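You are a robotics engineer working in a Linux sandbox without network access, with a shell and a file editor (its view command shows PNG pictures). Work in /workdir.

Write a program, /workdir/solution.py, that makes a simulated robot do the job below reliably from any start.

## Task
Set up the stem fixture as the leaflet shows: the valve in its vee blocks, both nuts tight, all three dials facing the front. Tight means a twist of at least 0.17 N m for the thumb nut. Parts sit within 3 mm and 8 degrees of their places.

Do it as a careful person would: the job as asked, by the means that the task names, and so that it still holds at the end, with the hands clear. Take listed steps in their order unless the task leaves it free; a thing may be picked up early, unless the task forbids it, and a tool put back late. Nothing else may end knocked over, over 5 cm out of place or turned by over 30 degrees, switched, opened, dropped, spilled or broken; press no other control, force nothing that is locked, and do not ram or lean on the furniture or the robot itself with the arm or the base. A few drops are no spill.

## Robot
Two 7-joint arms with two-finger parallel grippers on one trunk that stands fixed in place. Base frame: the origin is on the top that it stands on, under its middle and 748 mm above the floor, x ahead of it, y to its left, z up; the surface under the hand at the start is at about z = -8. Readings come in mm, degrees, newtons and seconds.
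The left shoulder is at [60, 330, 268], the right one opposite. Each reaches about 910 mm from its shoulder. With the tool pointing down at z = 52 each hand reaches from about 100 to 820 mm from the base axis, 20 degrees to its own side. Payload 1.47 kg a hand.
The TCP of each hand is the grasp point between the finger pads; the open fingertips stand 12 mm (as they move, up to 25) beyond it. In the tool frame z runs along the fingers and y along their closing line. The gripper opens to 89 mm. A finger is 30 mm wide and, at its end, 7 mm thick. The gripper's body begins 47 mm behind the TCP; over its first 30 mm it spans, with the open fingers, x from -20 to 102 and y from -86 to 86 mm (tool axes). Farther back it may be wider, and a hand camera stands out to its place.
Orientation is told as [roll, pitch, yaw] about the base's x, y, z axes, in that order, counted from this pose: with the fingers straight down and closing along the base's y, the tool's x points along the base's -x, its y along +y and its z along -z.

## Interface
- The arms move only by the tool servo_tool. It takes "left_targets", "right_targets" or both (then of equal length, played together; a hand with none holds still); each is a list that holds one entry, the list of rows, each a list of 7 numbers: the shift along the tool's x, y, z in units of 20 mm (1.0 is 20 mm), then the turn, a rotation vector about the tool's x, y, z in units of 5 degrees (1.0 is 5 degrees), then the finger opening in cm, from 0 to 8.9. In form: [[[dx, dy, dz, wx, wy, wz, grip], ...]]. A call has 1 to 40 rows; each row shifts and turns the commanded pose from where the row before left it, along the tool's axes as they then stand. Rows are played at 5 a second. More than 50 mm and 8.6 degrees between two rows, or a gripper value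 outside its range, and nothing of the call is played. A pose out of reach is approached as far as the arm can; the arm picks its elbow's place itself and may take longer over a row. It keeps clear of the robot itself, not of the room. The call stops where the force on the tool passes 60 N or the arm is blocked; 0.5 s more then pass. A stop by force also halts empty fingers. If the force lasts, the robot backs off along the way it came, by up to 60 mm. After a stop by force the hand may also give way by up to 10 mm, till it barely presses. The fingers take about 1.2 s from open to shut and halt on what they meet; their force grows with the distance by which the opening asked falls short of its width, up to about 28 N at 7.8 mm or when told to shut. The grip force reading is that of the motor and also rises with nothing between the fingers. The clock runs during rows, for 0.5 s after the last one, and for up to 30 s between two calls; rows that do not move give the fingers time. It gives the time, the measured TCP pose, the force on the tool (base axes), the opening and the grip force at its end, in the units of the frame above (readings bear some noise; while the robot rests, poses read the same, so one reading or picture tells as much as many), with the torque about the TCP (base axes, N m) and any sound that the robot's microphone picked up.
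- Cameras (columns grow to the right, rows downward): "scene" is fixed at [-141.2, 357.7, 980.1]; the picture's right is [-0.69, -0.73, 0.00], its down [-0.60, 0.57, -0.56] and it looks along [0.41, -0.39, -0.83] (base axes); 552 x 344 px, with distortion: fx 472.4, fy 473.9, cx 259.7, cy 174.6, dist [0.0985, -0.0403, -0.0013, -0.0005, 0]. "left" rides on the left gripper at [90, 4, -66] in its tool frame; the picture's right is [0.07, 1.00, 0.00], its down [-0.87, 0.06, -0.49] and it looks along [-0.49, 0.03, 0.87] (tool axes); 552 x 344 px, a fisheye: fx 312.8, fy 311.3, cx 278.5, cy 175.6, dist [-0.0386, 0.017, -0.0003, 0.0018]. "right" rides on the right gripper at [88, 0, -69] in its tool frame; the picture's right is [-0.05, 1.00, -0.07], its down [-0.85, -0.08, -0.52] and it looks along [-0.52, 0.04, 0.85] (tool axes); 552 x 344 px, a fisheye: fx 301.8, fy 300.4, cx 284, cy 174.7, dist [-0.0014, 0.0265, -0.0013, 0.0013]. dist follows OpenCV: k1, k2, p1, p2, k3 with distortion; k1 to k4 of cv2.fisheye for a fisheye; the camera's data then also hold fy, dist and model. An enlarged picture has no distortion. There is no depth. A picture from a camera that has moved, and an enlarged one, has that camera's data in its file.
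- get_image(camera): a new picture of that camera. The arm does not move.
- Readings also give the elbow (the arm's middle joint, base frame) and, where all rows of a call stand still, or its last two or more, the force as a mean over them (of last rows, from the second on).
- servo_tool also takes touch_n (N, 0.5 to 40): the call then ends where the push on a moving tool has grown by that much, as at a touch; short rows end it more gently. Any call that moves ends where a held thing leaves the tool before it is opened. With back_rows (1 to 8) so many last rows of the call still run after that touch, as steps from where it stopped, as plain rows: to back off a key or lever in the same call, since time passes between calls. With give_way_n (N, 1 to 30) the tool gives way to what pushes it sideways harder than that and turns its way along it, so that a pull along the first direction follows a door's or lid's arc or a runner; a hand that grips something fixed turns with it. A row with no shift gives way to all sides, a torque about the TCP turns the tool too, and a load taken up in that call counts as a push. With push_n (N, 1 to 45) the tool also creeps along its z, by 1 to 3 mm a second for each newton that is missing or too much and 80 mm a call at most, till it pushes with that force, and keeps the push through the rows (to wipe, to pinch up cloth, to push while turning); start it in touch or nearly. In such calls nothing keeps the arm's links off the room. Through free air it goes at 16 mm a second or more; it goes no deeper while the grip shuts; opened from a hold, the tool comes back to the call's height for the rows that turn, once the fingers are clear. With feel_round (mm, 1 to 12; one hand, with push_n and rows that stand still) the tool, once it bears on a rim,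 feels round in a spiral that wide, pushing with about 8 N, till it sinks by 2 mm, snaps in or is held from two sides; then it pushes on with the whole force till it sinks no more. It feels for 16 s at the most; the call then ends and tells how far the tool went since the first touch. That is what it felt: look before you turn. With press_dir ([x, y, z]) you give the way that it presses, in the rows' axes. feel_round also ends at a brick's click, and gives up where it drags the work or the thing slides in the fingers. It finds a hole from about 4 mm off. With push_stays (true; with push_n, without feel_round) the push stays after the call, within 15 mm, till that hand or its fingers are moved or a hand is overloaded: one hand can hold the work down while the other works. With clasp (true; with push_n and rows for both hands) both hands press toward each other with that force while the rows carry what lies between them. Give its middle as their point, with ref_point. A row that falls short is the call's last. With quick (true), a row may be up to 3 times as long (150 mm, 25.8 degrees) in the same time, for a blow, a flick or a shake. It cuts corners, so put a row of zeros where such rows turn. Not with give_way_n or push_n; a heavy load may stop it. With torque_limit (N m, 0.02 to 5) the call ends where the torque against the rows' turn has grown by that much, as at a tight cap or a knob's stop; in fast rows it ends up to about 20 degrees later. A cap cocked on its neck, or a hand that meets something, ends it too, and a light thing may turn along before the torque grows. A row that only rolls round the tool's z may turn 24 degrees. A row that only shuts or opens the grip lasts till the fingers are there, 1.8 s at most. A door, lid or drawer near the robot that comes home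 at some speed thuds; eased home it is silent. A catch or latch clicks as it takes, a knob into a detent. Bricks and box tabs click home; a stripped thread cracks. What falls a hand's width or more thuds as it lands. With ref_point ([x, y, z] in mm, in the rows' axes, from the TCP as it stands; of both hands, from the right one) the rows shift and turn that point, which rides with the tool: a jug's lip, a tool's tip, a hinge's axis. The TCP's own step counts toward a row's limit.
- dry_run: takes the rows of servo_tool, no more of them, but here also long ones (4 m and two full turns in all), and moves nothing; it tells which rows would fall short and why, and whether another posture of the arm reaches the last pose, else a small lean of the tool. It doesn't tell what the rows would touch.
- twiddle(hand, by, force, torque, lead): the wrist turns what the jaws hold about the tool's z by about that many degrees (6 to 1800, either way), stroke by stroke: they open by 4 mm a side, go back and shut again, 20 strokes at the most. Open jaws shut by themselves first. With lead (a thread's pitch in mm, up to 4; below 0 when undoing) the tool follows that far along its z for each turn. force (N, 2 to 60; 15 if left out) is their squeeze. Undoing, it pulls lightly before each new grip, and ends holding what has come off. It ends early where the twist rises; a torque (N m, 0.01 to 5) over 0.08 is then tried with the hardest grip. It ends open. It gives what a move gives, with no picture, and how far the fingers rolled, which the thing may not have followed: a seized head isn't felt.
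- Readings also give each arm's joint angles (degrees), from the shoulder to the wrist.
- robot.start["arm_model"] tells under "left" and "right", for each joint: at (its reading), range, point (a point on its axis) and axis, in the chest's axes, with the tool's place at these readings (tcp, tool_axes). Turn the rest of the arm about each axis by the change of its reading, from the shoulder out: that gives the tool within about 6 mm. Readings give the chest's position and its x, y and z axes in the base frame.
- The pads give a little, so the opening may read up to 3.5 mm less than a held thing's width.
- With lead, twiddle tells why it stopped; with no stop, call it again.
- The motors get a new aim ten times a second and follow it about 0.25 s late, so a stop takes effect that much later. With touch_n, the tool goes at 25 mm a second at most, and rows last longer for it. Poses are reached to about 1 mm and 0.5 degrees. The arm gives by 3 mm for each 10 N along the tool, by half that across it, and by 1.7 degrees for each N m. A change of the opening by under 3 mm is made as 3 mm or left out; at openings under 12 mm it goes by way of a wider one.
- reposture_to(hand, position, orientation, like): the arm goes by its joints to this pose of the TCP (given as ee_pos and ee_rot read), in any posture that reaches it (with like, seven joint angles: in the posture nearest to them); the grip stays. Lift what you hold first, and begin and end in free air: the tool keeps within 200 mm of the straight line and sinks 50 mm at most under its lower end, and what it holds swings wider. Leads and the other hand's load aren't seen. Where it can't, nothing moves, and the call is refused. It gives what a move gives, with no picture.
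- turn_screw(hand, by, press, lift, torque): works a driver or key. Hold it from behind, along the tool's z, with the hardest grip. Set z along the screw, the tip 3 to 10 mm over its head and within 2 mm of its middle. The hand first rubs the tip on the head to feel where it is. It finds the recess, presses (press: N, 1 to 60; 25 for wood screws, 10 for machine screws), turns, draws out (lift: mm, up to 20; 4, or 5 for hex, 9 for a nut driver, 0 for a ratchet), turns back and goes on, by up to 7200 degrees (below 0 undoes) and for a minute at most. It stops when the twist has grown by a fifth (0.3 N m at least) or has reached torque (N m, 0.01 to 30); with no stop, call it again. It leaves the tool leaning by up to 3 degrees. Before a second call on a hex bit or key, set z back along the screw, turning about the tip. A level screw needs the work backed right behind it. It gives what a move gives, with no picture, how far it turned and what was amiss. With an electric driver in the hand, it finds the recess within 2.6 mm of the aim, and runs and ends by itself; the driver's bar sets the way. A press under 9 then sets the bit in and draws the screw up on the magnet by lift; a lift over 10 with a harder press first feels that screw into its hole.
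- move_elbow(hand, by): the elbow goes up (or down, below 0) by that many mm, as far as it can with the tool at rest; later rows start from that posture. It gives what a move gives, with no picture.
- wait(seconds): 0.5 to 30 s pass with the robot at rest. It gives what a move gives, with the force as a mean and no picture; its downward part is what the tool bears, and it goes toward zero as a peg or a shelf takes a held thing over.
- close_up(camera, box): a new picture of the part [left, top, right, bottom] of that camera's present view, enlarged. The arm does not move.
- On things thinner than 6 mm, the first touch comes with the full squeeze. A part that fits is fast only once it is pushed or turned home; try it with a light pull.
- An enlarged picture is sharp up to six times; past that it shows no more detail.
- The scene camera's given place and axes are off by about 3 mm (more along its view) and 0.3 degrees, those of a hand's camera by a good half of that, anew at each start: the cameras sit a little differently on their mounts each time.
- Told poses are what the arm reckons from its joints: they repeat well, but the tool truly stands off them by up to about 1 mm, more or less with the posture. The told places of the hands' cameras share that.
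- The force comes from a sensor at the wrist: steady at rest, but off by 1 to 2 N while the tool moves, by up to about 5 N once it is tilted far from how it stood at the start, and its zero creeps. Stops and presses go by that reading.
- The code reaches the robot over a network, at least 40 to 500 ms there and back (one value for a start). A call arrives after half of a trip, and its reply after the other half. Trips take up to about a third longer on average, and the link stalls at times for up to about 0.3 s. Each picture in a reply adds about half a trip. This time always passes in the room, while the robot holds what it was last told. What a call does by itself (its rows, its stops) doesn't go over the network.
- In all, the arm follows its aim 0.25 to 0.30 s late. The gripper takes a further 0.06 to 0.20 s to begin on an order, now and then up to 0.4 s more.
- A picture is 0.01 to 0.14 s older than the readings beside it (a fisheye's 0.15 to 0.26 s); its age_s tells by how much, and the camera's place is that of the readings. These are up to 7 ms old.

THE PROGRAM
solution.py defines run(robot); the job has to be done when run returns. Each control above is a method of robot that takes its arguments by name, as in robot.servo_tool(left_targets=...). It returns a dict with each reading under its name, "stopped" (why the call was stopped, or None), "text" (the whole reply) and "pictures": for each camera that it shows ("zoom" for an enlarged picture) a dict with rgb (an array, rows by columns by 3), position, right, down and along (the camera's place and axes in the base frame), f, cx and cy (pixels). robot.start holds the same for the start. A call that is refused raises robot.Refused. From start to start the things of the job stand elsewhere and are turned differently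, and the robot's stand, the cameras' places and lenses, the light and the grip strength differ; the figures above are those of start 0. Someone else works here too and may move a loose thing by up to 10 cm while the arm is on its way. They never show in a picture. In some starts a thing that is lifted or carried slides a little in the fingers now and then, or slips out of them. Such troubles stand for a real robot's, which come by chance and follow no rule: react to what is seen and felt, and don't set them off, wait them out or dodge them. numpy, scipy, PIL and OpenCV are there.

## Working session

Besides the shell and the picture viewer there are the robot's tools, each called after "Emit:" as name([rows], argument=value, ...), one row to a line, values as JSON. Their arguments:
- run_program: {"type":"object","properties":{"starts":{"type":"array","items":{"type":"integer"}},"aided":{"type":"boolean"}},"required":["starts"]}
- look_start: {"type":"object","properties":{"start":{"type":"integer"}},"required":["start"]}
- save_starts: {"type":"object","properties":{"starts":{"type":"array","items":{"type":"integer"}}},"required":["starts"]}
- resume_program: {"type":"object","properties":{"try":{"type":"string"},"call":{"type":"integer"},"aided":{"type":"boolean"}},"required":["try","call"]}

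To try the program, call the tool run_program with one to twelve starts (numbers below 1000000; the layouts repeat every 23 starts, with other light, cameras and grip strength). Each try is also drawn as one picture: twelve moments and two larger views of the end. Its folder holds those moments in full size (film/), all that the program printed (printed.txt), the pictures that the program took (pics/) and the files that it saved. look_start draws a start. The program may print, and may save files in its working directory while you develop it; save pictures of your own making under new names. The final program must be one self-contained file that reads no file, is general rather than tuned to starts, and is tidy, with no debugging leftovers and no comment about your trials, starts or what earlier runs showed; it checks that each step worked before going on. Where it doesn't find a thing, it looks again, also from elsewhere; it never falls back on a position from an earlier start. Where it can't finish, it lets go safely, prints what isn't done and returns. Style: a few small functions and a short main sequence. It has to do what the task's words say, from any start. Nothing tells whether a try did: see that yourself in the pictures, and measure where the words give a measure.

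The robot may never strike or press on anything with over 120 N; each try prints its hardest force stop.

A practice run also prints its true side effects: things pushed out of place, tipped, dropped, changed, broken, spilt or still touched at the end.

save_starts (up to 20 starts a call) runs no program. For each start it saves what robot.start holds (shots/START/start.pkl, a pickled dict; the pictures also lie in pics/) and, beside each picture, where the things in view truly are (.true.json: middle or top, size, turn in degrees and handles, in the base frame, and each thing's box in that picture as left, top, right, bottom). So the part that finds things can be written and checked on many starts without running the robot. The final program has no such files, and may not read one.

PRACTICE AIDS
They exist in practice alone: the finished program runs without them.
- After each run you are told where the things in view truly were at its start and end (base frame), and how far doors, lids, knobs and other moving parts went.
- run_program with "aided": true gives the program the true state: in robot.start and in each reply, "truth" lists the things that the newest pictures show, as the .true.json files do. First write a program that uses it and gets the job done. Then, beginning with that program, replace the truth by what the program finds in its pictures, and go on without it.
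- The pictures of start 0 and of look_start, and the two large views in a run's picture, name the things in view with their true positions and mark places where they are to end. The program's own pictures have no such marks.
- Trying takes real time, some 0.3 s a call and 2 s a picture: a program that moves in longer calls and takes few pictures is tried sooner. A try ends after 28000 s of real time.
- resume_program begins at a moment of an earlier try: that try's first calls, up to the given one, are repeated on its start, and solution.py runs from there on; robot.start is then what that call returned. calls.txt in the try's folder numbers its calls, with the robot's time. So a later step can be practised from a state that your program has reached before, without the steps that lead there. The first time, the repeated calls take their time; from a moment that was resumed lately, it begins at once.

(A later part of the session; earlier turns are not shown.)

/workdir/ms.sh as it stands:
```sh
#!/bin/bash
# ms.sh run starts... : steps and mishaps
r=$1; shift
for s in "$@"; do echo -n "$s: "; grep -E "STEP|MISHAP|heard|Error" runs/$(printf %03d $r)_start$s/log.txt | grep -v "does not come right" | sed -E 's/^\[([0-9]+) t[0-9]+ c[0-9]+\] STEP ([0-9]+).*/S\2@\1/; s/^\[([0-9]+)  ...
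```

Emit:
run_program(starts=[52,53,61,62,66,49,63,64,65,67,68,80], aided=true)

```text
start 52: the program ran to its end; ended at 1587 s after 698 calls; force stops 0; side effects: none; picture: runs/027_start52/film.png
truly, at the start (base frame, mm): vee block middle [248.0, 142.0, 7.0], turned -85.0 degrees; end stop middle [238.0, 41.0, 10.0], turned 57.0 degrees; spacer pillar middle [200.0, 350.0, 16.0], turned -78.0 degrees; vee block middle [244.0, 179.0, 7.0], turned -79.0 degrees; end stop middle [246.0, -109.0, 10.0], turned -165.0 degrees; spacer pillar middle [364.0, 283.0, 16.0], turned -31.0 degrees; gauge bridge middle [408.0, 56.0, -3.0], turned 81.0 degrees; setting valve middle [305.0, -340.0, 19.0], turned -110.0 degrees; gauge bush middle [345.0, -345.0, 8.0], turned -30.0 degrees; dial gauge middle [388.0, -101.0, 0.0], turned 32.0 degrees; gauge bush middle [234.0, -218.0, 1.0], turned -26.0 degrees; dial gauge middle [382.0, -506.0, 0.0], turned -54.0 degrees; gauge bush middle [502.0, -213.0, 1.0], turned -102.0 degrees; dial gauge middle [479.0, -73.0, 0.0], turned 110.0 degrees; thumb nut middle [208.0, 295.0, -2.0], turned -36.0 degrees; thumb nut middle [316.0, 273.0, -2.0], turned 167.0 degrees
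truly, at the end (base frame, mm): vee block middle [296.0, 2.0, 26.0], turned 94.0 degrees; end stop middle [304.0, -107.0, 29.0], turned 79.0 degrees; spacer pillar middle [306.0, -144.0, 35.0], turned -135.0 degrees; vee block middle [302.0, -83.0, 26.0], turned -86.0 degrees; end stop middle [294.0, 37.0, 29.0], turned 109.0 degrees; spacer pillar middle [293.0, 62.0, 35.0], turned -71.0 degrees; gauge bridge middle [300.0, -41.0, 65.0], turned 94.0 degrees; setting valve middle [299.0, -36.0, 38.0], turned -79.0 degrees; gauge bush middle [300.0, -41.0, 69.0], turned 12.0 degrees; dial gauge middle [300.0, -41.0, 84.0], turned -86.0 degrees; gauge bush middle [298.0, 2.0, 69.0], turned 25.0 degrees; dial gauge middle [297.0, 1.0, 84.0], turned -86.0 degrees; gauge bush middle [303.0, -84.0, 70.0], turned 145.0 degrees; dial gauge middle [303.0, -84.0, 84.0], turned -86.0 degrees; thumb nut middle [306.0, -144.0, 77.0], turned 48.0 degrees; thumb nut middle [293.0, 63.0, 77.0], turned -129.0 degrees
cpu 146 wall 1873 pics 116 MB 308

start 53: the program ran to its end; ended at 1789 s after 897 calls; force stops 0; side effects: none; picture: runs/027_start53/film.png
truly, at the start (base frame, mm): vee block middle [439.0, -100.0, 13.0], turned 24.0 degrees; end stop middle [383.0, 7.0, 16.0], turned -77.0 degrees; spacer pillar middle [202.0, 275.0, 22.0], turned -4.0 degrees; vee block middle [327.0, 3.0, 13.0], turned -126.0 degrees; end stop middle [246.0, 138.0, 16.0], turned -145.0 degrees; spacer pillar middle [215.0, -105.0, 22.0], turned 170.0 degrees; gauge bridge middle [444.0, 263.0, 2.0], turned -72.0 degrees; setting valve middle [263.0, -490.0, 25.0], turned -116.0 degrees; gauge bush middle [235.0, -585.0, 14.0], turned 157.0 degrees; dial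 gauge middle [161.0, -472.0, 10.0], turned -137.0 degrees; gauge bush middle [296.0, -572.0, 14.0], turned 144.0 degrees; dial gauge middle [491.0, -453.0, 6.0], turned -48.0 degrees; gauge bush middle [415.0, -670.0, 6.0], turned -147.0 degrees; dial gauge middle [338.0, -285.0, 25.0], turned -23.0 degrees; thumb nut middle [367.0, 87.0, 3.0], turned -88.0 degrees; thumb nut middle [340.0, 170.0, 3.0], turned -72.0 degrees
truly, at the end (base frame, mm): vee block middle [300.0, -236.0, 32.0], turned -91.0 degrees; end stop middle [302.0, -107.0, 35.0], turned -42.0 degrees; spacer pillar middle [300.0, -302.0, 42.0], turned 71.0 degrees; vee block middle [301.0, -145.0, 32.0], turned -91.0 degrees; end stop middle [300.0, -263.0, 35.0], turned -166.0 degrees; spacer pillar middle [303.0, -80.0, 42.0], turned 154.0 degrees; gauge bridge middle [302.0, -191.0, 74.0], turned -91.0 degrees; setting valve middle [301.0, -184.0, 45.0], turned -1.0 degrees; gauge bush middle [302.0, -191.0, 79.0], turned -113.0 degrees; dial gauge middle [302.0, -191.0, 94.0], turned -90.0 degrees; gauge bush middle [303.0, -146.0, 79.0], turned -105.0 degrees; dial gauge middle [301.0, -237.0, 94.0], turned -91.0 degrees; gauge bush middle [302.0, -237.0, 79.0], turned -120.0 degrees; dial gauge middle [302.0, -146.0, 94.0], turned -91.0 degrees; thumb nut middle [300.0, -302.0, 87.0], turned 102.0 degrees; thumb nut middle [302.0, -80.0, 87.0], turned 126.0 degrees
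cpu 193 wall 2233 pics 153 MB 320

start 61: the program ran to its end; ended at 1328 s after 638 calls; force stops 0; side effects: none; picture: runs/027_start61/film.png
truly, at the start (base frame, mm): vee block middle [240.0, 297.0, 6.0], turned -73.0 degrees; end stop middle [429.0, 211.0, 9.0], turned 13.0 degrees; spacer pillar middle [357.0, 176.0, 15.0], turned 70.0 degrees; vee block middle [304.0, 327.0, 6.0], turned -100.0 degrees; end stop middle [433.0, 325.0, 9.0], turned -150.0 degrees; spacer pillar middle [464.0, 34.0, 15.0], turned -150.0 degrees; gauge bridge middle [418.0, 402.0, -4.0], turned 176.0 degrees; setting valve middle [268.0, -167.0, 17.0], turned -103.0 degrees; gauge bush middle [477.0, -297.0, -1.0], turned 111.0 degrees; dial gauge middle [172.0, 112.0, 3.0], turned -93.0 degrees; gauge bush middle [223.0, 233.0, -1.0], turned 12.0 degrees; dial gauge middle [229.0, -48.0, -1.0], turned -94.0 degrees; gauge bush middle [366.0, -290.0, -1.0], turned -98.0 degrees; dial gauge middle [429.0, 66.0, -1.0], turned 177.0 degrees; thumb nut middle [166.0, 488.0, -3.0], turned -112.0 degrees; thumb nut middle [301.0, 466.0, -3.0], turned 106.0 degrees
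truly, at the end (base frame, mm): vee block middle [287.0, 98.0, 25.0], turned -92.0 degrees; end stop middle [287.0, 73.0, 27.0], turned -64.0 degrees; spacer pillar middle [286.0, 37.0, 33.0], turned 98.0 degrees; vee block middle [290.0, 183.0, 25.0], turned 88.0 degrees; end stop middle [292.0, 219.0, 27.0], turned 136.0 degrees; spacer pillar middle [293.0, 244.0, 33.0], turned -91.0 degrees; gauge bridge middle [288.0, 141.0, 64.0], turned 88.0 degrees; setting valve middle [289.0, 147.0, 36.0], turned -30.0 degrees; gauge bush middle [290.0, 184.0, 68.0], turned -177.0 degrees; dial gauge middle [286.0, 98.0, 83.0], turned -92.0 degrees; gauge bush middle [287.0, 98.0, 68.0], turned 114.0 degrees; dial gauge middle [288.0, 140.0, 83.0], turned -92.0 degrees; gauge bush middle [289.0, 140.0, 68.0], turned -42.0 degrees; dial gauge middle [290.0, 184.0, 83.0], turned -92.0 degrees; thumb nut middle [286.0, 37.0, 76.0], turned -89.0 degrees; thumb nut middle [292.0, 245.0, 76.0], turned 175.0 degrees
cpu 111 wall 1567 pics 107 MB 284

start 62: the program ran to its end; ended at 1687 s after 706 calls; force stops 0; side effects: none; picture: runs/027_start62/film.png
truly, at the start (base frame, mm): vee block middle [272.0, 375.0, 12.0], turned -59.0 degrees; end stop middle [372.0, 288.0, 15.0], turned -29.0 degrees; spacer pillar middle [325.0, 371.0, 22.0], turned 48.0 degrees; vee block middle [286.0, 670.0, 12.0], turned 143.0 degrees; end stop middle [370.0, 220.0, 15.0], turned 179.0 degrees; spacer pillar middle [464.0, 307.0, 22.0], turned -51.0 degrees; gauge bridge middle [394.0, 443.0, 1.0], turned -94.0 degrees; setting valve middle [247.0, -82.0, 24.0], turned -41.0 degrees; gauge bush middle [536.0, -139.0, 5.0], turned -118.0 degrees; dial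 gauge middle [436.0, 45.0, 5.0], turned -16.0 degrees; gauge bush middle [598.0, -89.0, 5.0], turned -121.0 degrees; dial gauge middle [487.0, 105.0, 5.0], turned 5.0 degrees; gauge bush middle [350.0, -236.0, 5.0], turned -28.0 degrees; dial gauge middle [175.0, 90.0, 5.0], turned -32.0 degrees; thumb nut middle [170.0, 582.0, 3.0], turned -114.0 degrees; thumb nut middle [275.0, 548.0, 3.0], turned -123.0 degrees
truly, at the end (base frame, mm): vee block middle [301.0, 164.0, 32.0], turned 89.0 degrees; end stop middle [304.0, 294.0, 35.0], turned -106.0 degrees; spacer pillar middle [305.0, 322.0, 42.0], turned 91.0 degrees; vee block middle [303.0, 256.0, 32.0], turned -91.0 degrees; end stop middle [301.0, 137.0, 35.0], turned 94.0 degrees; spacer pillar middle [300.0, 97.0, 42.0], turned -65.0 degrees; gauge bridge middle [303.0, 208.0, 74.0], turned -91.0 degrees; setting valve middle [302.0, 217.0, 45.0], turned -1.0 degrees; gauge bush middle [304.0, 255.0, 79.0], turned -70.0 degrees; dial gauge middle [302.0, 209.0, 95.0], turned -91.0 degrees; gauge bush middle [302.0, 163.0, 79.0], turned -71.0 degrees; dial gauge middle [302.0, 163.0, 95.0], turned -91.0 degrees; gauge bush middle [303.0, 209.0, 79.0], turned 22.0 degrees; dial gauge middle [304.0, 254.0, 95.0], turned -91.0 degrees; thumb nut middle [304.0, 321.0, 88.0], turned -140.0 degrees; thumb nut middle [300.0, 98.0, 88.0], turned -157.0 degrees
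cpu 117 wall 2019 pics 118 MB 195

start 66: the program ran to its end; ended at 1566 s after 737 calls; force stops 0; side effects: none; picture: runs/027_start66/film.png
truly, at the start (base frame, mm): vee block middle [283.0, 373.0, 6.0], turned -95.0 degrees; end stop middle [164.0, 316.0, 9.0], turned 108.0 degrees; spacer pillar middle [366.0, 353.0, 16.0], turned -31.0 degrees; vee block middle [473.0, 360.0, 6.0], turned -85.0 degrees; end stop middle [275.0, 410.0, 9.0], turned 119.0 degrees; spacer pillar middle [119.0, 450.0, 16.0], turned -45.0 degrees; gauge bridge middle [517.0, 553.0, -4.0], turned 91.0 degrees; setting valve middle [183.0, -117.0, 18.0], turned -124.0 degrees; gauge bush middle [396.0, 186.0, 0.0], turned -153.0 degrees; dial gauge middle [511.0, -210.0, -1.0], turned -137.0 degrees; gauge bush middle [542.0, 197.0, 0.0], turned 91.0 degrees; dial gauge middle [178.0, 110.0, -1.0], turned 25.0 degrees; gauge bush middle [402.0, 137.0, 0.0], turned 90.0 degrees; dial gauge middle [255.0, 76.0, -1.0], turned -107.0 degrees; thumb nut middle [451.0, 481.0, -3.0], turned -57.0 degrees; thumb nut middle [411.0, 538.0, -3.0], turned -89.0 degrees
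truly, at the end (base frame, mm): vee block middle [331.0, 161.0, 26.0], turned 88.0 degrees; end stop middle [331.0, 136.0, 28.0], turned -44.0 degrees; spacer pillar middle [336.0, 312.0, 35.0], turned -50.0 degrees; vee block middle [334.0, 249.0, 26.0], turned -92.0 degrees; end stop middle [335.0, 286.0, 28.0], turned 27.0 degrees; spacer pillar middle [329.0, 98.0, 35.0], turned 167.0 degrees; gauge bridge middle [332.0, 205.0, 66.0], turned -92.0 degrees; setting valve middle [333.0, 210.0, 38.0], turned -90.0 degrees; gauge bush middle [331.0, 161.0, 71.0], turned 172.0 degrees; dial gauge middle [332.0, 205.0, 86.0], turned -92.0 degrees; gauge bush middle [334.0, 249.0, 71.0], turned 147.0 degrees; dial gauge middle [330.0, 161.0, 86.0], turned -92.0 degrees; gauge bush middle [333.0, 205.0, 71.0], turned 57.0 degrees; dial gauge middle [334.0, 249.0, 86.0], turned -92.0 degrees; thumb nut middle [330.0, 98.0, 79.0], turned 19.0 degrees; thumb nut middle [335.0, 312.0, 79.0], turned 22.0 degrees
cpu 135 wall 1855 pics 117 MB 276

start 49: the program ran to its end; ended at 1652 s after 737 calls; force stops 0; side effects: none; picture: runs/027_start49/film.png
truly, at the start (base frame, mm): vee block middle [179.0, 154.0, 15.0], turned -107.0 degrees; end stop middle [194.0, 266.0, 18.0], turned -97.0 degrees; spacer pillar middle [287.0, 404.0, 24.0], turned 50.0 degrees; vee block middle [471.0, 165.0, 15.0], turned -71.0 degrees; end stop middle [454.0, 234.0, 18.0], turned 8.0 degrees; spacer pillar middle [109.0, 55.0, 24.0], turned -9.0 degrees; gauge bridge middle [494.0, 320.0, 5.0], turned -178.0 degrees; setting valve middle [289.0, -276.0, 27.0], turned -94.0 degrees; gauge bush middle [404.0, -270.0, 16.0], turned 96.0 degrees; dial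 gauge middle [317.0, -122.0, 8.0], turned -94.0 degrees; gauge bush middle [513.0, -285.0, 8.0], turned -6.0 degrees; dial gauge middle [440.0, -104.0, 8.0], turned 11.0 degrees; gauge bush middle [280.0, -444.0, 8.0], turned 86.0 degrees; dial gauge middle [192.0, -282.0, 13.0], turned -171.0 degrees; thumb nut middle [220.0, 298.0, 6.0], turned -81.0 degrees; thumb nut middle [358.0, 426.0, 6.0], turned 152.0 degrees
truly, at the end (base frame, mm): vee block middle [312.0, -12.0, 34.0], turned -92.0 degrees; end stop middle [311.0, -37.0, 37.0], turned -162.0 degrees; spacer pillar middle [311.0, -74.0, 43.0], turned -11.0 degrees; vee block middle [315.0, 74.0, 34.0], turned -92.0 degrees; end stop middle [316.0, 110.0, 37.0], turned -52.0 degrees; spacer pillar middle [317.0, 136.0, 43.0], turned 89.0 degrees; gauge bridge middle [314.0, 31.0, 73.0], turned 88.0 degrees; setting valve middle [314.0, 36.0, 46.0], turned -2.0 degrees; gauge bush middle [313.0, -12.0, 78.0], turned -120.0 degrees; dial gauge middle [315.0, 74.0, 93.0], turned -92.0 degrees; gauge bush middle [314.0, 31.0, 78.0], turned 57.0 degrees; dial gauge middle [314.0, 31.0, 93.0], turned -92.0 degrees; gauge bush middle [315.0, 74.0, 78.0], turned -176.0 degrees; dial gauge middle [312.0, -12.0, 93.0], turned -92.0 degrees; thumb nut middle [310.0, -74.0, 86.0], turned -149.0 degrees; thumb nut middle [317.0, 135.0, 86.0], turned 86.0 degrees
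cpu 150 wall 1961 pics 121 MB 195

start 63: the program ran to its end; ended at 1603 s after 667 calls; force stops 0; side effects: none; picture: runs/027_start63/film.png
truly, at the start (base frame, mm): vee block middle [238.0, 187.0, 11.0], turned -43.0 degrees; end stop middle [165.0, 71.0, 14.0], turned -23.0 degrees; spacer pillar middle [166.0, 125.0, 20.0], turned 48.0 degrees; vee block middle [330.0, 213.0, 11.0], turned -92.0 degrees; end stop middle [182.0, -59.0, 14.0], turned -96.0 degrees; spacer pillar middle [167.0, 441.0, 20.0], turned -24.0 degrees; gauge bridge middle [437.0, 273.0, 0.0], turned -82.0 degrees; setting valve middle [330.0, -214.0, 23.0], turned -111.0 degrees; gauge bush middle [370.0, -200.0, 12.0], turned 97.0 degrees; dial gauge middle [166.0, -98.0, 8.0], turned 57.0 degrees; gauge bush middle [480.0, -52.0, 4.0], turned 45.0 degrees; dial gauge middle [370.0, -337.0, 4.0], turned -62.0 degrees; gauge bush middle [443.0, -396.0, 4.0], turned -16.0 degrees; dial gauge middle [209.0, -75.0, 4.0], turned -37.0 degrees; thumb nut middle [269.0, 437.0, 2.0], turned -78.0 degrees; thumb nut middle [411.0, 459.0, 2.0], turned -59.0 degrees
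truly, at the end (base frame, mm): vee block middle [317.0, 5.0, 30.0], turned -86.0 degrees; end stop middle [308.0, 128.0, 32.0], turned -19.0 degrees; spacer pillar middle [306.0, 153.0, 39.0], turned 22.0 degrees; vee block middle [311.0, 92.0, 30.0], turned -86.0 degrees; end stop middle [318.0, -20.0, 32.0], turned -62.0 degrees; spacer pillar middle [322.0, -58.0, 39.0], turned -142.0 degrees; gauge bridge middle [314.0, 48.0, 70.0], turned -86.0 degrees; setting valve middle [314.0, 54.0, 42.0], turned 64.0 degrees; gauge bush middle [312.0, 91.0, 74.0], turned 73.0 degrees; dial gauge middle [314.0, 49.0, 89.0], turned -86.0 degrees; gauge bush middle [315.0, 49.0, 74.0], turned 49.0 degrees; dial gauge middle [311.0, 91.0, 89.0], turned -85.0 degrees; gauge bush middle [318.0, 5.0, 74.0], turned 77.0 degrees; dial gauge middle [318.0, 5.0, 89.0], turned -86.0 degrees; thumb nut middle [322.0, -57.0, 82.0], turned 89.0 degrees; thumb nut middle [306.0, 154.0, 82.0], turned 143.0 degrees
cpu 116 wall 1970 pics 110 MB 269

start 64: the program ran to its end; ended at 1825 s after 784 calls; force stops 0; side effects: none; picture: runs/027_start64/film.png
truly, at the start (base frame, mm): vee block middle [140.0, -36.0, 11.0], turned 168.0 degrees; end stop middle [247.0, -159.0, 14.0], turned -85.0 degrees; spacer pillar middle [474.0, -105.0, 20.0], turned -141.0 degrees; vee block middle [263.0, -2.0, 11.0], turned -115.0 degrees; end stop middle [330.0, 278.0, 14.0], turned -47.0 degrees; spacer pillar middle [162.0, -87.0, 20.0], turned 92.0 degrees; gauge bridge middle [449.0, 44.0, 1.0], turned 90.0 degrees; setting valve middle [264.0, -475.0, 23.0], turned -114.0 degrees; gauge bush middle [345.0, -544.0, 12.0], turned 42.0 degrees; dial gauge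 middle [419.0, -308.0, 4.0], turned -144.0 degrees; gauge bush middle [291.0, -518.0, 12.0], turned 27.0 degrees; dial gauge middle [151.0, -403.0, 4.0], turned 70.0 degrees; gauge bush middle [390.0, -635.0, 5.0], turned -132.0 degrees; dial gauge middle [338.0, -376.0, 9.0], turned -169.0 degrees; thumb nut middle [318.0, 135.0, 2.0], turned -112.0 degrees; thumb nut middle [221.0, 243.0, 2.0], turned -82.0 degrees
truly, at the end (base frame, mm): vee block middle [309.0, -122.0, 30.0], turned 89.0 degrees; end stop middle [307.0, -231.0, 33.0], turned 4.0 degrees; spacer pillar middle [309.0, -60.0, 39.0], turned 140.0 degrees; vee block middle [307.0, -207.0, 30.0], turned -91.0 degrees; end stop middle [309.0, -86.0, 33.0], turned -107.0 degrees; spacer pillar middle [306.0, -268.0, 39.0], turned -42.0 degrees; gauge bridge middle [308.0, -164.0, 69.0], turned 89.0 degrees; setting valve middle [308.0, -159.0, 42.0], turned -1.0 degrees; gauge bush middle [309.0, -164.0, 74.0], turned 102.0 degrees; dial gauge middle [308.0, -164.0, 88.0], turned -90.0 degrees; gauge bush middle [308.0, -207.0, 74.0], turned -11.0 degrees; dial gauge middle [307.0, -207.0, 88.0], turned -91.0 degrees; gauge bush middle [309.0, -121.0, 74.0], turned -14.0 degrees; dial gauge middle [309.0, -121.0, 88.0], turned -91.0 degrees; thumb nut middle [310.0, -60.0, 82.0], turned 77.0 degrees; thumb nut middle [307.0, -268.0, 82.0], turned -161.0 degrees
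cpu 154 wall 2124 pics 126 MB 198

start 65: the program ran to its end; ended at 2458 s after 1125 calls; force stops 0; side effects: none; picture: runs/027_start65/film.png
truly, at the start (base frame, mm): vee block middle [269.0, 354.0, 15.0], turned -98.0 degrees; end stop middle [410.0, 457.0, 18.0], turned -147.0 degrees; spacer pillar middle [254.0, 265.0, 25.0], turned 51.0 degrees; vee block middle [474.0, 306.0, 15.0], turned -104.0 degrees; end stop middle [407.0, 382.0, 18.0], turned 90.0 degrees; spacer pillar middle [690.0, 506.0, 25.0], turned 35.0 degrees; gauge bridge middle [449.0, 131.0, 5.0], turned -148.0 degrees; setting valve middle [83.0, -68.0, 28.0], turned -157.0 degrees; gauge bush middle [331.0, -113.0, 8.0], turned 165.0 degrees; dial gauge middle [314.0, -40.0, 8.0], turned 113.0 degrees; gauge bush middle [362.0, 10.0, 8.0], turned -52.0 degrees; dial gauge middle [112.0, 46.0, 8.0], turned -77.0 degrees; gauge bush middle [309.0, -254.0, 8.0], turned 174.0 degrees; dial gauge middle [83.0, 104.0, 8.0], turned -159.0 degrees; thumb nut middle [548.0, 316.0, 6.0], turned -162.0 degrees; thumb nut middle [643.0, 396.0, 6.0], turned -168.0 degrees
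truly, at the end (base frame, mm): vee block middle [272.0, 118.0, 35.0], turned -130.0 degrees; end stop middle [255.0, 97.0, 38.0], turned 65.0 degrees; spacer pillar middle [230.0, 68.0, 44.0], turned -58.0 degrees; vee block middle [330.0, 187.0, 35.0], turned 50.0 degrees; end stop middle [354.0, 216.0, 38.0], turned 108.0 degrees; spacer pillar middle [372.0, 236.0, 44.0], turned -96.0 degrees; gauge bridge middle [300.0, 151.0, 77.0], turned -130.0 degrees; setting valve middle [305.0, 157.0, 48.0], turned -40.0 degrees; gauge bush middle [272.0, 117.0, 81.0], turned -78.0 degrees; dial gauge middle [300.0, 152.0, 97.0], turned -130.0 degrees; gauge bush middle [301.0, 152.0, 82.0], turned -6.0 degrees; dial gauge middle [272.0, 117.0, 97.0], turned -130.0 degrees; gauge bush middle [330.0, 186.0, 82.0], turned -115.0 degrees; dial gauge middle [330.0, 187.0, 97.0], turned -130.0 degrees; thumb nut middle [372.0, 236.0, 90.0], turned 82.0 degrees; thumb nut middle [230.0, 68.0, 90.0], turned 54.0 degrees
cpu 265 wall 3009 pics 147 MB 392

start 67: the program ran to its end; ended at 1551 s after 667 calls; force stops 0; side effects: none; picture: runs/027_start67/film.png
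truly, at the start (base frame, mm): vee block middle [266.0, 134.0, 11.0], turned -141.0 degrees; end stop middle [409.0, 69.0, 14.0], turned 42.0 degrees; spacer pillar middle [364.0, 182.0, 21.0], turned 101.0 degrees; vee block middle [452.0, -31.0, 11.0], turned -148.0 degrees; end stop middle [190.0, -80.0, 14.0], turned -53.0 degrees; spacer pillar middle [316.0, 64.0, 21.0], turned 169.0 degrees; gauge bridge middle [615.0, 149.0, 1.0], turned 127.0 degrees; setting valve middle [250.0, -444.0, 23.0], turned -112.0 degrees; gauge bush middle [421.0, -155.0, 5.0], turned -140.0 degrees; dial gauge middle [209.0, -46.0, 4.0], turned 12.0 degrees; gauge bush middle [224.0, -170.0, 5.0], turned -44.0 degrees; dial gauge middle [310.0, -409.0, 13.0], turned 138.0 degrees; gauge bush middle [308.0, -249.0, 5.0], turned -7.0 degrees; dial gauge middle [432.0, -598.0, 4.0], turned -51.0 degrees; thumb nut middle [413.0, 210.0, 2.0], turned -60.0 degrees; thumb nut middle [410.0, 311.0, 2.0], turned 68.0 degrees
truly, at the end (base frame, mm): vee block middle [327.0, -60.0, 31.0], turned 87.0 degrees; end stop middle [322.0, -172.0, 33.0], turned 86.0 degrees; spacer pillar middle [319.0, -211.0, 40.0], turned 97.0 degrees; vee block middle [323.0, -148.0, 31.0], turned -93.0 degrees; end stop middle [329.0, -22.0, 33.0], turned 4.0 degrees; spacer pillar middle [331.0, 4.0, 40.0], turned -179.0 degrees; gauge bridge middle [325.0, -103.0, 71.0], turned 87.0 degrees; setting valve middle [325.0, -97.0, 43.0], turned -3.0 degrees; gauge bush middle [325.0, -103.0, 76.0], turned -138.0 degrees; dial gauge middle [327.0, -59.0, 91.0], turned -92.0 degrees; gauge bush middle [327.0, -59.0, 76.0], turned -110.0 degrees; dial gauge middle [325.0, -103.0, 91.0], turned -93.0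 degrees; gauge bush middle [323.0, -147.0, 77.0], turned 56.0 degrees; dial gauge middle [322.0, -147.0, 92.0], turned -93.0 degrees; thumb nut middle [320.0, -211.0, 84.0], turned 44.0 degrees; thumb nut middle [330.0, 4.0, 84.0], turned 166.0 degrees
cpu 110 wall 2047 pics 112 MB 279

start 68: the program ran to its end; ended at 980 s after 529 calls; force stops 0; side effects: none; picture: runs/027_start68/film.png
truly, at the start (base frame, mm): vee block middle [367.0, 111.0, 9.0], turned 90.0 degrees; end stop middle [392.0, -67.0, 12.0], turned -92.0 degrees; spacer pillar middle [65.0, -41.0, 18.0], turned -18.0 degrees; vee block middle [263.0, 16.0, 9.0], turned -129.0 degrees; end stop middle [198.0, 200.0, 12.0], turned 72.0 degrees; spacer pillar middle [395.0, -227.0, 18.0], turned 48.0 degrees; gauge bridge middle [424.0, 88.0, -1.0], turned -84.0 degrees; setting valve middle [312.0, -441.0, 21.0], turned 3.0 degrees; gauge bush middle [347.0, -464.0, 10.0], turned 151.0 degrees; dial gauge middle [442.0, -277.0, 2.0], turned -83.0 degrees; gauge bush middle [446.0, -604.0, 3.0], turned 102.0 degrees; dial gauge middle [434.0, -567.0, 2.0], turned 146.0 degrees; gauge bush middle [344.0, -408.0, 10.0], turned 94.0 degrees; dial gauge middle [202.0, -452.0, 2.0], turned 155.0 degrees; thumb nut middle [160.0, 234.0, 0.0], turned -62.0 degrees; thumb nut middle [327.0, 267.0, 0.0], turned 69.0 degrees
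truly, at the end (base frame, mm): vee block middle [315.0, -129.0, 28.0], turned 93.0 degrees; end stop middle [320.0, -240.0, 31.0], turned 109.0 degrees; spacer pillar middle [65.0, -41.0, 18.0], turned -18.0 degrees; vee block middle [319.0, -215.0, 28.0], turned -87.0 degrees; end stop middle [313.0, -93.0, 31.0], turned -14.0 degrees; spacer pillar middle [313.0, -66.0, 37.0], turned 79.0 degrees; gauge bridge middle [424.0, 88.0, -1.0], turned -84.0 degrees; setting valve middle [317.0, -166.0, 40.0], turned 3.0 degrees; gauge bush middle [347.0, -464.0, 10.0], turned 151.0 degrees; dial gauge middle [442.0, -277.0, 2.0], turned -83.0 degrees; gauge bush middle [446.0, -604.0, 3.0], turned 102.0 degrees; dial gauge middle [434.0, -567.0, 2.0], turned 146.0 degrees; gauge bush middle [344.0, -408.0, 10.0], turned 94.0 degrees; dial gauge middle [202.0, -452.0, 2.0], turned 155.0 degrees; thumb nut middle [160.0, 234.0, 0.0], turned -62.0 degrees; thumb nut middle [327.0, 267.0, 0.0], turned 69.0 degrees
CUT too many mishaps
cpu 257 wall 1187 pics 117 MB 349

start 80: the program ran to its end; ended at 1765 s after 909 calls; force stops 0; side effects: none; picture: runs/027_start80/film.png
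truly, at the start (base frame, mm): vee block middle [485.0, -132.0, 13.0], turned -24.0 degrees; end stop middle [243.0, -145.0, 16.0], turned 146.0 degrees; spacer pillar middle [476.0, 58.0, 22.0], turned -149.0 degrees; vee block middle [350.0, -47.0, 13.0], turned 5.0 degrees; end stop middle [357.0, -103.0, 16.0], turned -13.0 degrees; spacer pillar middle [570.0, 30.0, 22.0], turned 145.0 degrees; gauge bridge middle [289.0, 150.0, 3.0], turned -17.0 degrees; setting valve middle [885.0, -76.0, 24.0], turned -17.0 degrees; gauge bush middle [711.0, 40.0, 6.0], turned -160.0 degrees; dial gauge middle [604.0, -167.0, 6.0], turned -166.0 degrees; gauge bush middle [870.0, -208.0, 6.0], turned -74.0 degrees; dial gauge middle [902.0, 155.0, 6.0], turned 135.0 degrees; gauge bush middle [696.0, -148.0, 6.0], turned -3.0 degrees; dial gauge middle [665.0, 143.0, 10.0], turned 17.0 degrees; thumb nut middle [293.0, 41.0, 4.0], turned -145.0 degrees; thumb nut middle [219.0, -47.0, 4.0], turned 7.0 degrees
truly, at the end (base frame, mm): vee block middle [536.0, -34.0, 31.0], turned -4.0 degrees; end stop middle [501.0, -31.0, 34.0], turned 95.0 degrees; spacer pillar middle [476.0, -29.0, 40.0], turned 161.0 degrees; vee block middle [621.0, -40.0, 31.0], turned -4.0 degrees; end stop middle [645.0, -41.0, 34.0], turned -60.0 degrees; spacer pillar middle [682.0, -43.0, 40.0], turned 128.0 degrees; gauge bridge middle [578.0, -36.0, 70.0], turned -4.0 degrees; setting valve middle [572.0, -37.0, 43.0], turned -94.0 degrees; gauge bush middle [536.0, -34.0, 75.0], turned -145.0 degrees; dial gauge middle [579.0, -37.0, 89.0], turned -4.0 degrees; gauge bush middle [621.0, -39.0, 75.0], turned -37.0 degrees; dial gauge middle [621.0, -39.0, 89.0], turned -3.0 degrees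; gauge bush middle [579.0, -36.0, 75.0], turned 8.0 degrees; dial gauge middle [536.0, -34.0, 89.0], turned -4.0 degrees; thumb nut middle [475.0, -30.0, 83.0], turned -157.0 degrees; thumb nut middle [682.0, -44.0, 83.0], turned -50.0 degrees
cpu 184 wall 2056 pics 134 MB 288
```

```bash
cd /workdir && ./ms.sh 27 68 | head -120
```

```text
68: S0@170 S1@192 S2@217 [230 stopped in row 14 (right hand): the held thing l] S3@317 S4@353 S5@383 S6@407 [421 pillar cannot be gripped] [445 fingers did not get hold of the pillar] [453 pillar cannot be gripped] [459 pillar cannot be gripped] [464 pillar cannot be gripped] [469 pillar cannot be gripped] [474 pillar cannot be gripped] [479 pillar cannot be gripped] [484 pillar cannot be gripped] [489 pillar cannot be gripped] [494 pillar cannot be gripped] [499 pillar cannot be gripped] [504 pillar cannot be gripped] [509 pillar cannot be gripped] [514 pillar cannot be gripped] [519 pillar cannot be gripped] [524 pillar cannot be gripped] [529 pillar cannot be gripped] 
```

```bash
cd /workdir && cat ms.sh lg.sh press.sh && wc -l src/*.py && ls runs/027_start68
```

```text
#!/bin/bash
# ms.sh run starts... : steps and mishaps
r=$1; shift
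for s in "$@"; do echo -n "$s: "; grep -E "STEP|MISHAP|heard|Error" runs/$(printf %03d $r)_start$s/log.txt | grep -v "does not come right" | sed -E 's/^\[([0-9]+) t[0-9]+ c[0-9]+\] STEP ([0-9]+).*/S\2@\1/; s/^\[([0-9]+) t[0-9]+ c[0-9]+\] MISHAP (the )?(.{0,48}).*/[\1 \3]/; s/^\[([0-9]+) t.*heard: ([a-z, ]{0,20}).*/<\1 \2>/' | tr '\n' ' '; echo; done
#!/bin/bash
# lg.sh run start from to [width]  : log lines between call numbers
awk -v a=$3 -v b=$4 '{n=substr($1,2)+0; if(n>=a&&n<=b) print}' runs/$(printf %03d $1)_start$2/log.txt | sed -E 's/(left|right) joints allow[^]]*\]//; s/the force on the tool changed by as much as was asked[^.]*\.?/TOUCH/; s/stops so far: [0-9]+, the hardest at [0-9]+ N//; s/ +/ /g; s/\[ /[/g; s/ cpu 0\.[0-9]//; s/stopped in row ([0-9]+) \((left|right) hand\):/@\1/; s/ t[0-9]+ c[0-9]+\]/]/' | if [ -z "$J" ]; then sed -E 's/ J \[[^]]*\]//'; else cat; fi | cut -c1-${5:-260}
for f in runs/$(printf %03d $1)_start*/log.txt; do x=$(grep -o "^\[[0-9]* \|hardest press of base, trunk or arm so far: [0-9]* N\|leant on[^N]*N" $f | awk '/^\[/{c=$1} /hardest/{if($0!=p){print c, $(NF-1)}; p=$0} /leant/{print c, $0}'); [ -n "$x" ] && echo $f $x; done; true
  203 src/a_geom.py
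  132 src/b_kit.py
  135 src/c_vision.py
  211 src/d_find.py
  276 src/e_arm.py
  121 src/f_bench.py
  218 src/g_survey.py
  155 src/h_plan.py
  264 src/i_carry.py
  190 src/j_job.py
 1905 total
calls.txt
ck170.pkl
ck192.pkl
ck217.pkl
ck317.pkl
ck353.pkl
ck383.pkl
ck407.pkl
film
film.png
log.txt
pics
printed.txt
solution.py
views.pkl
```

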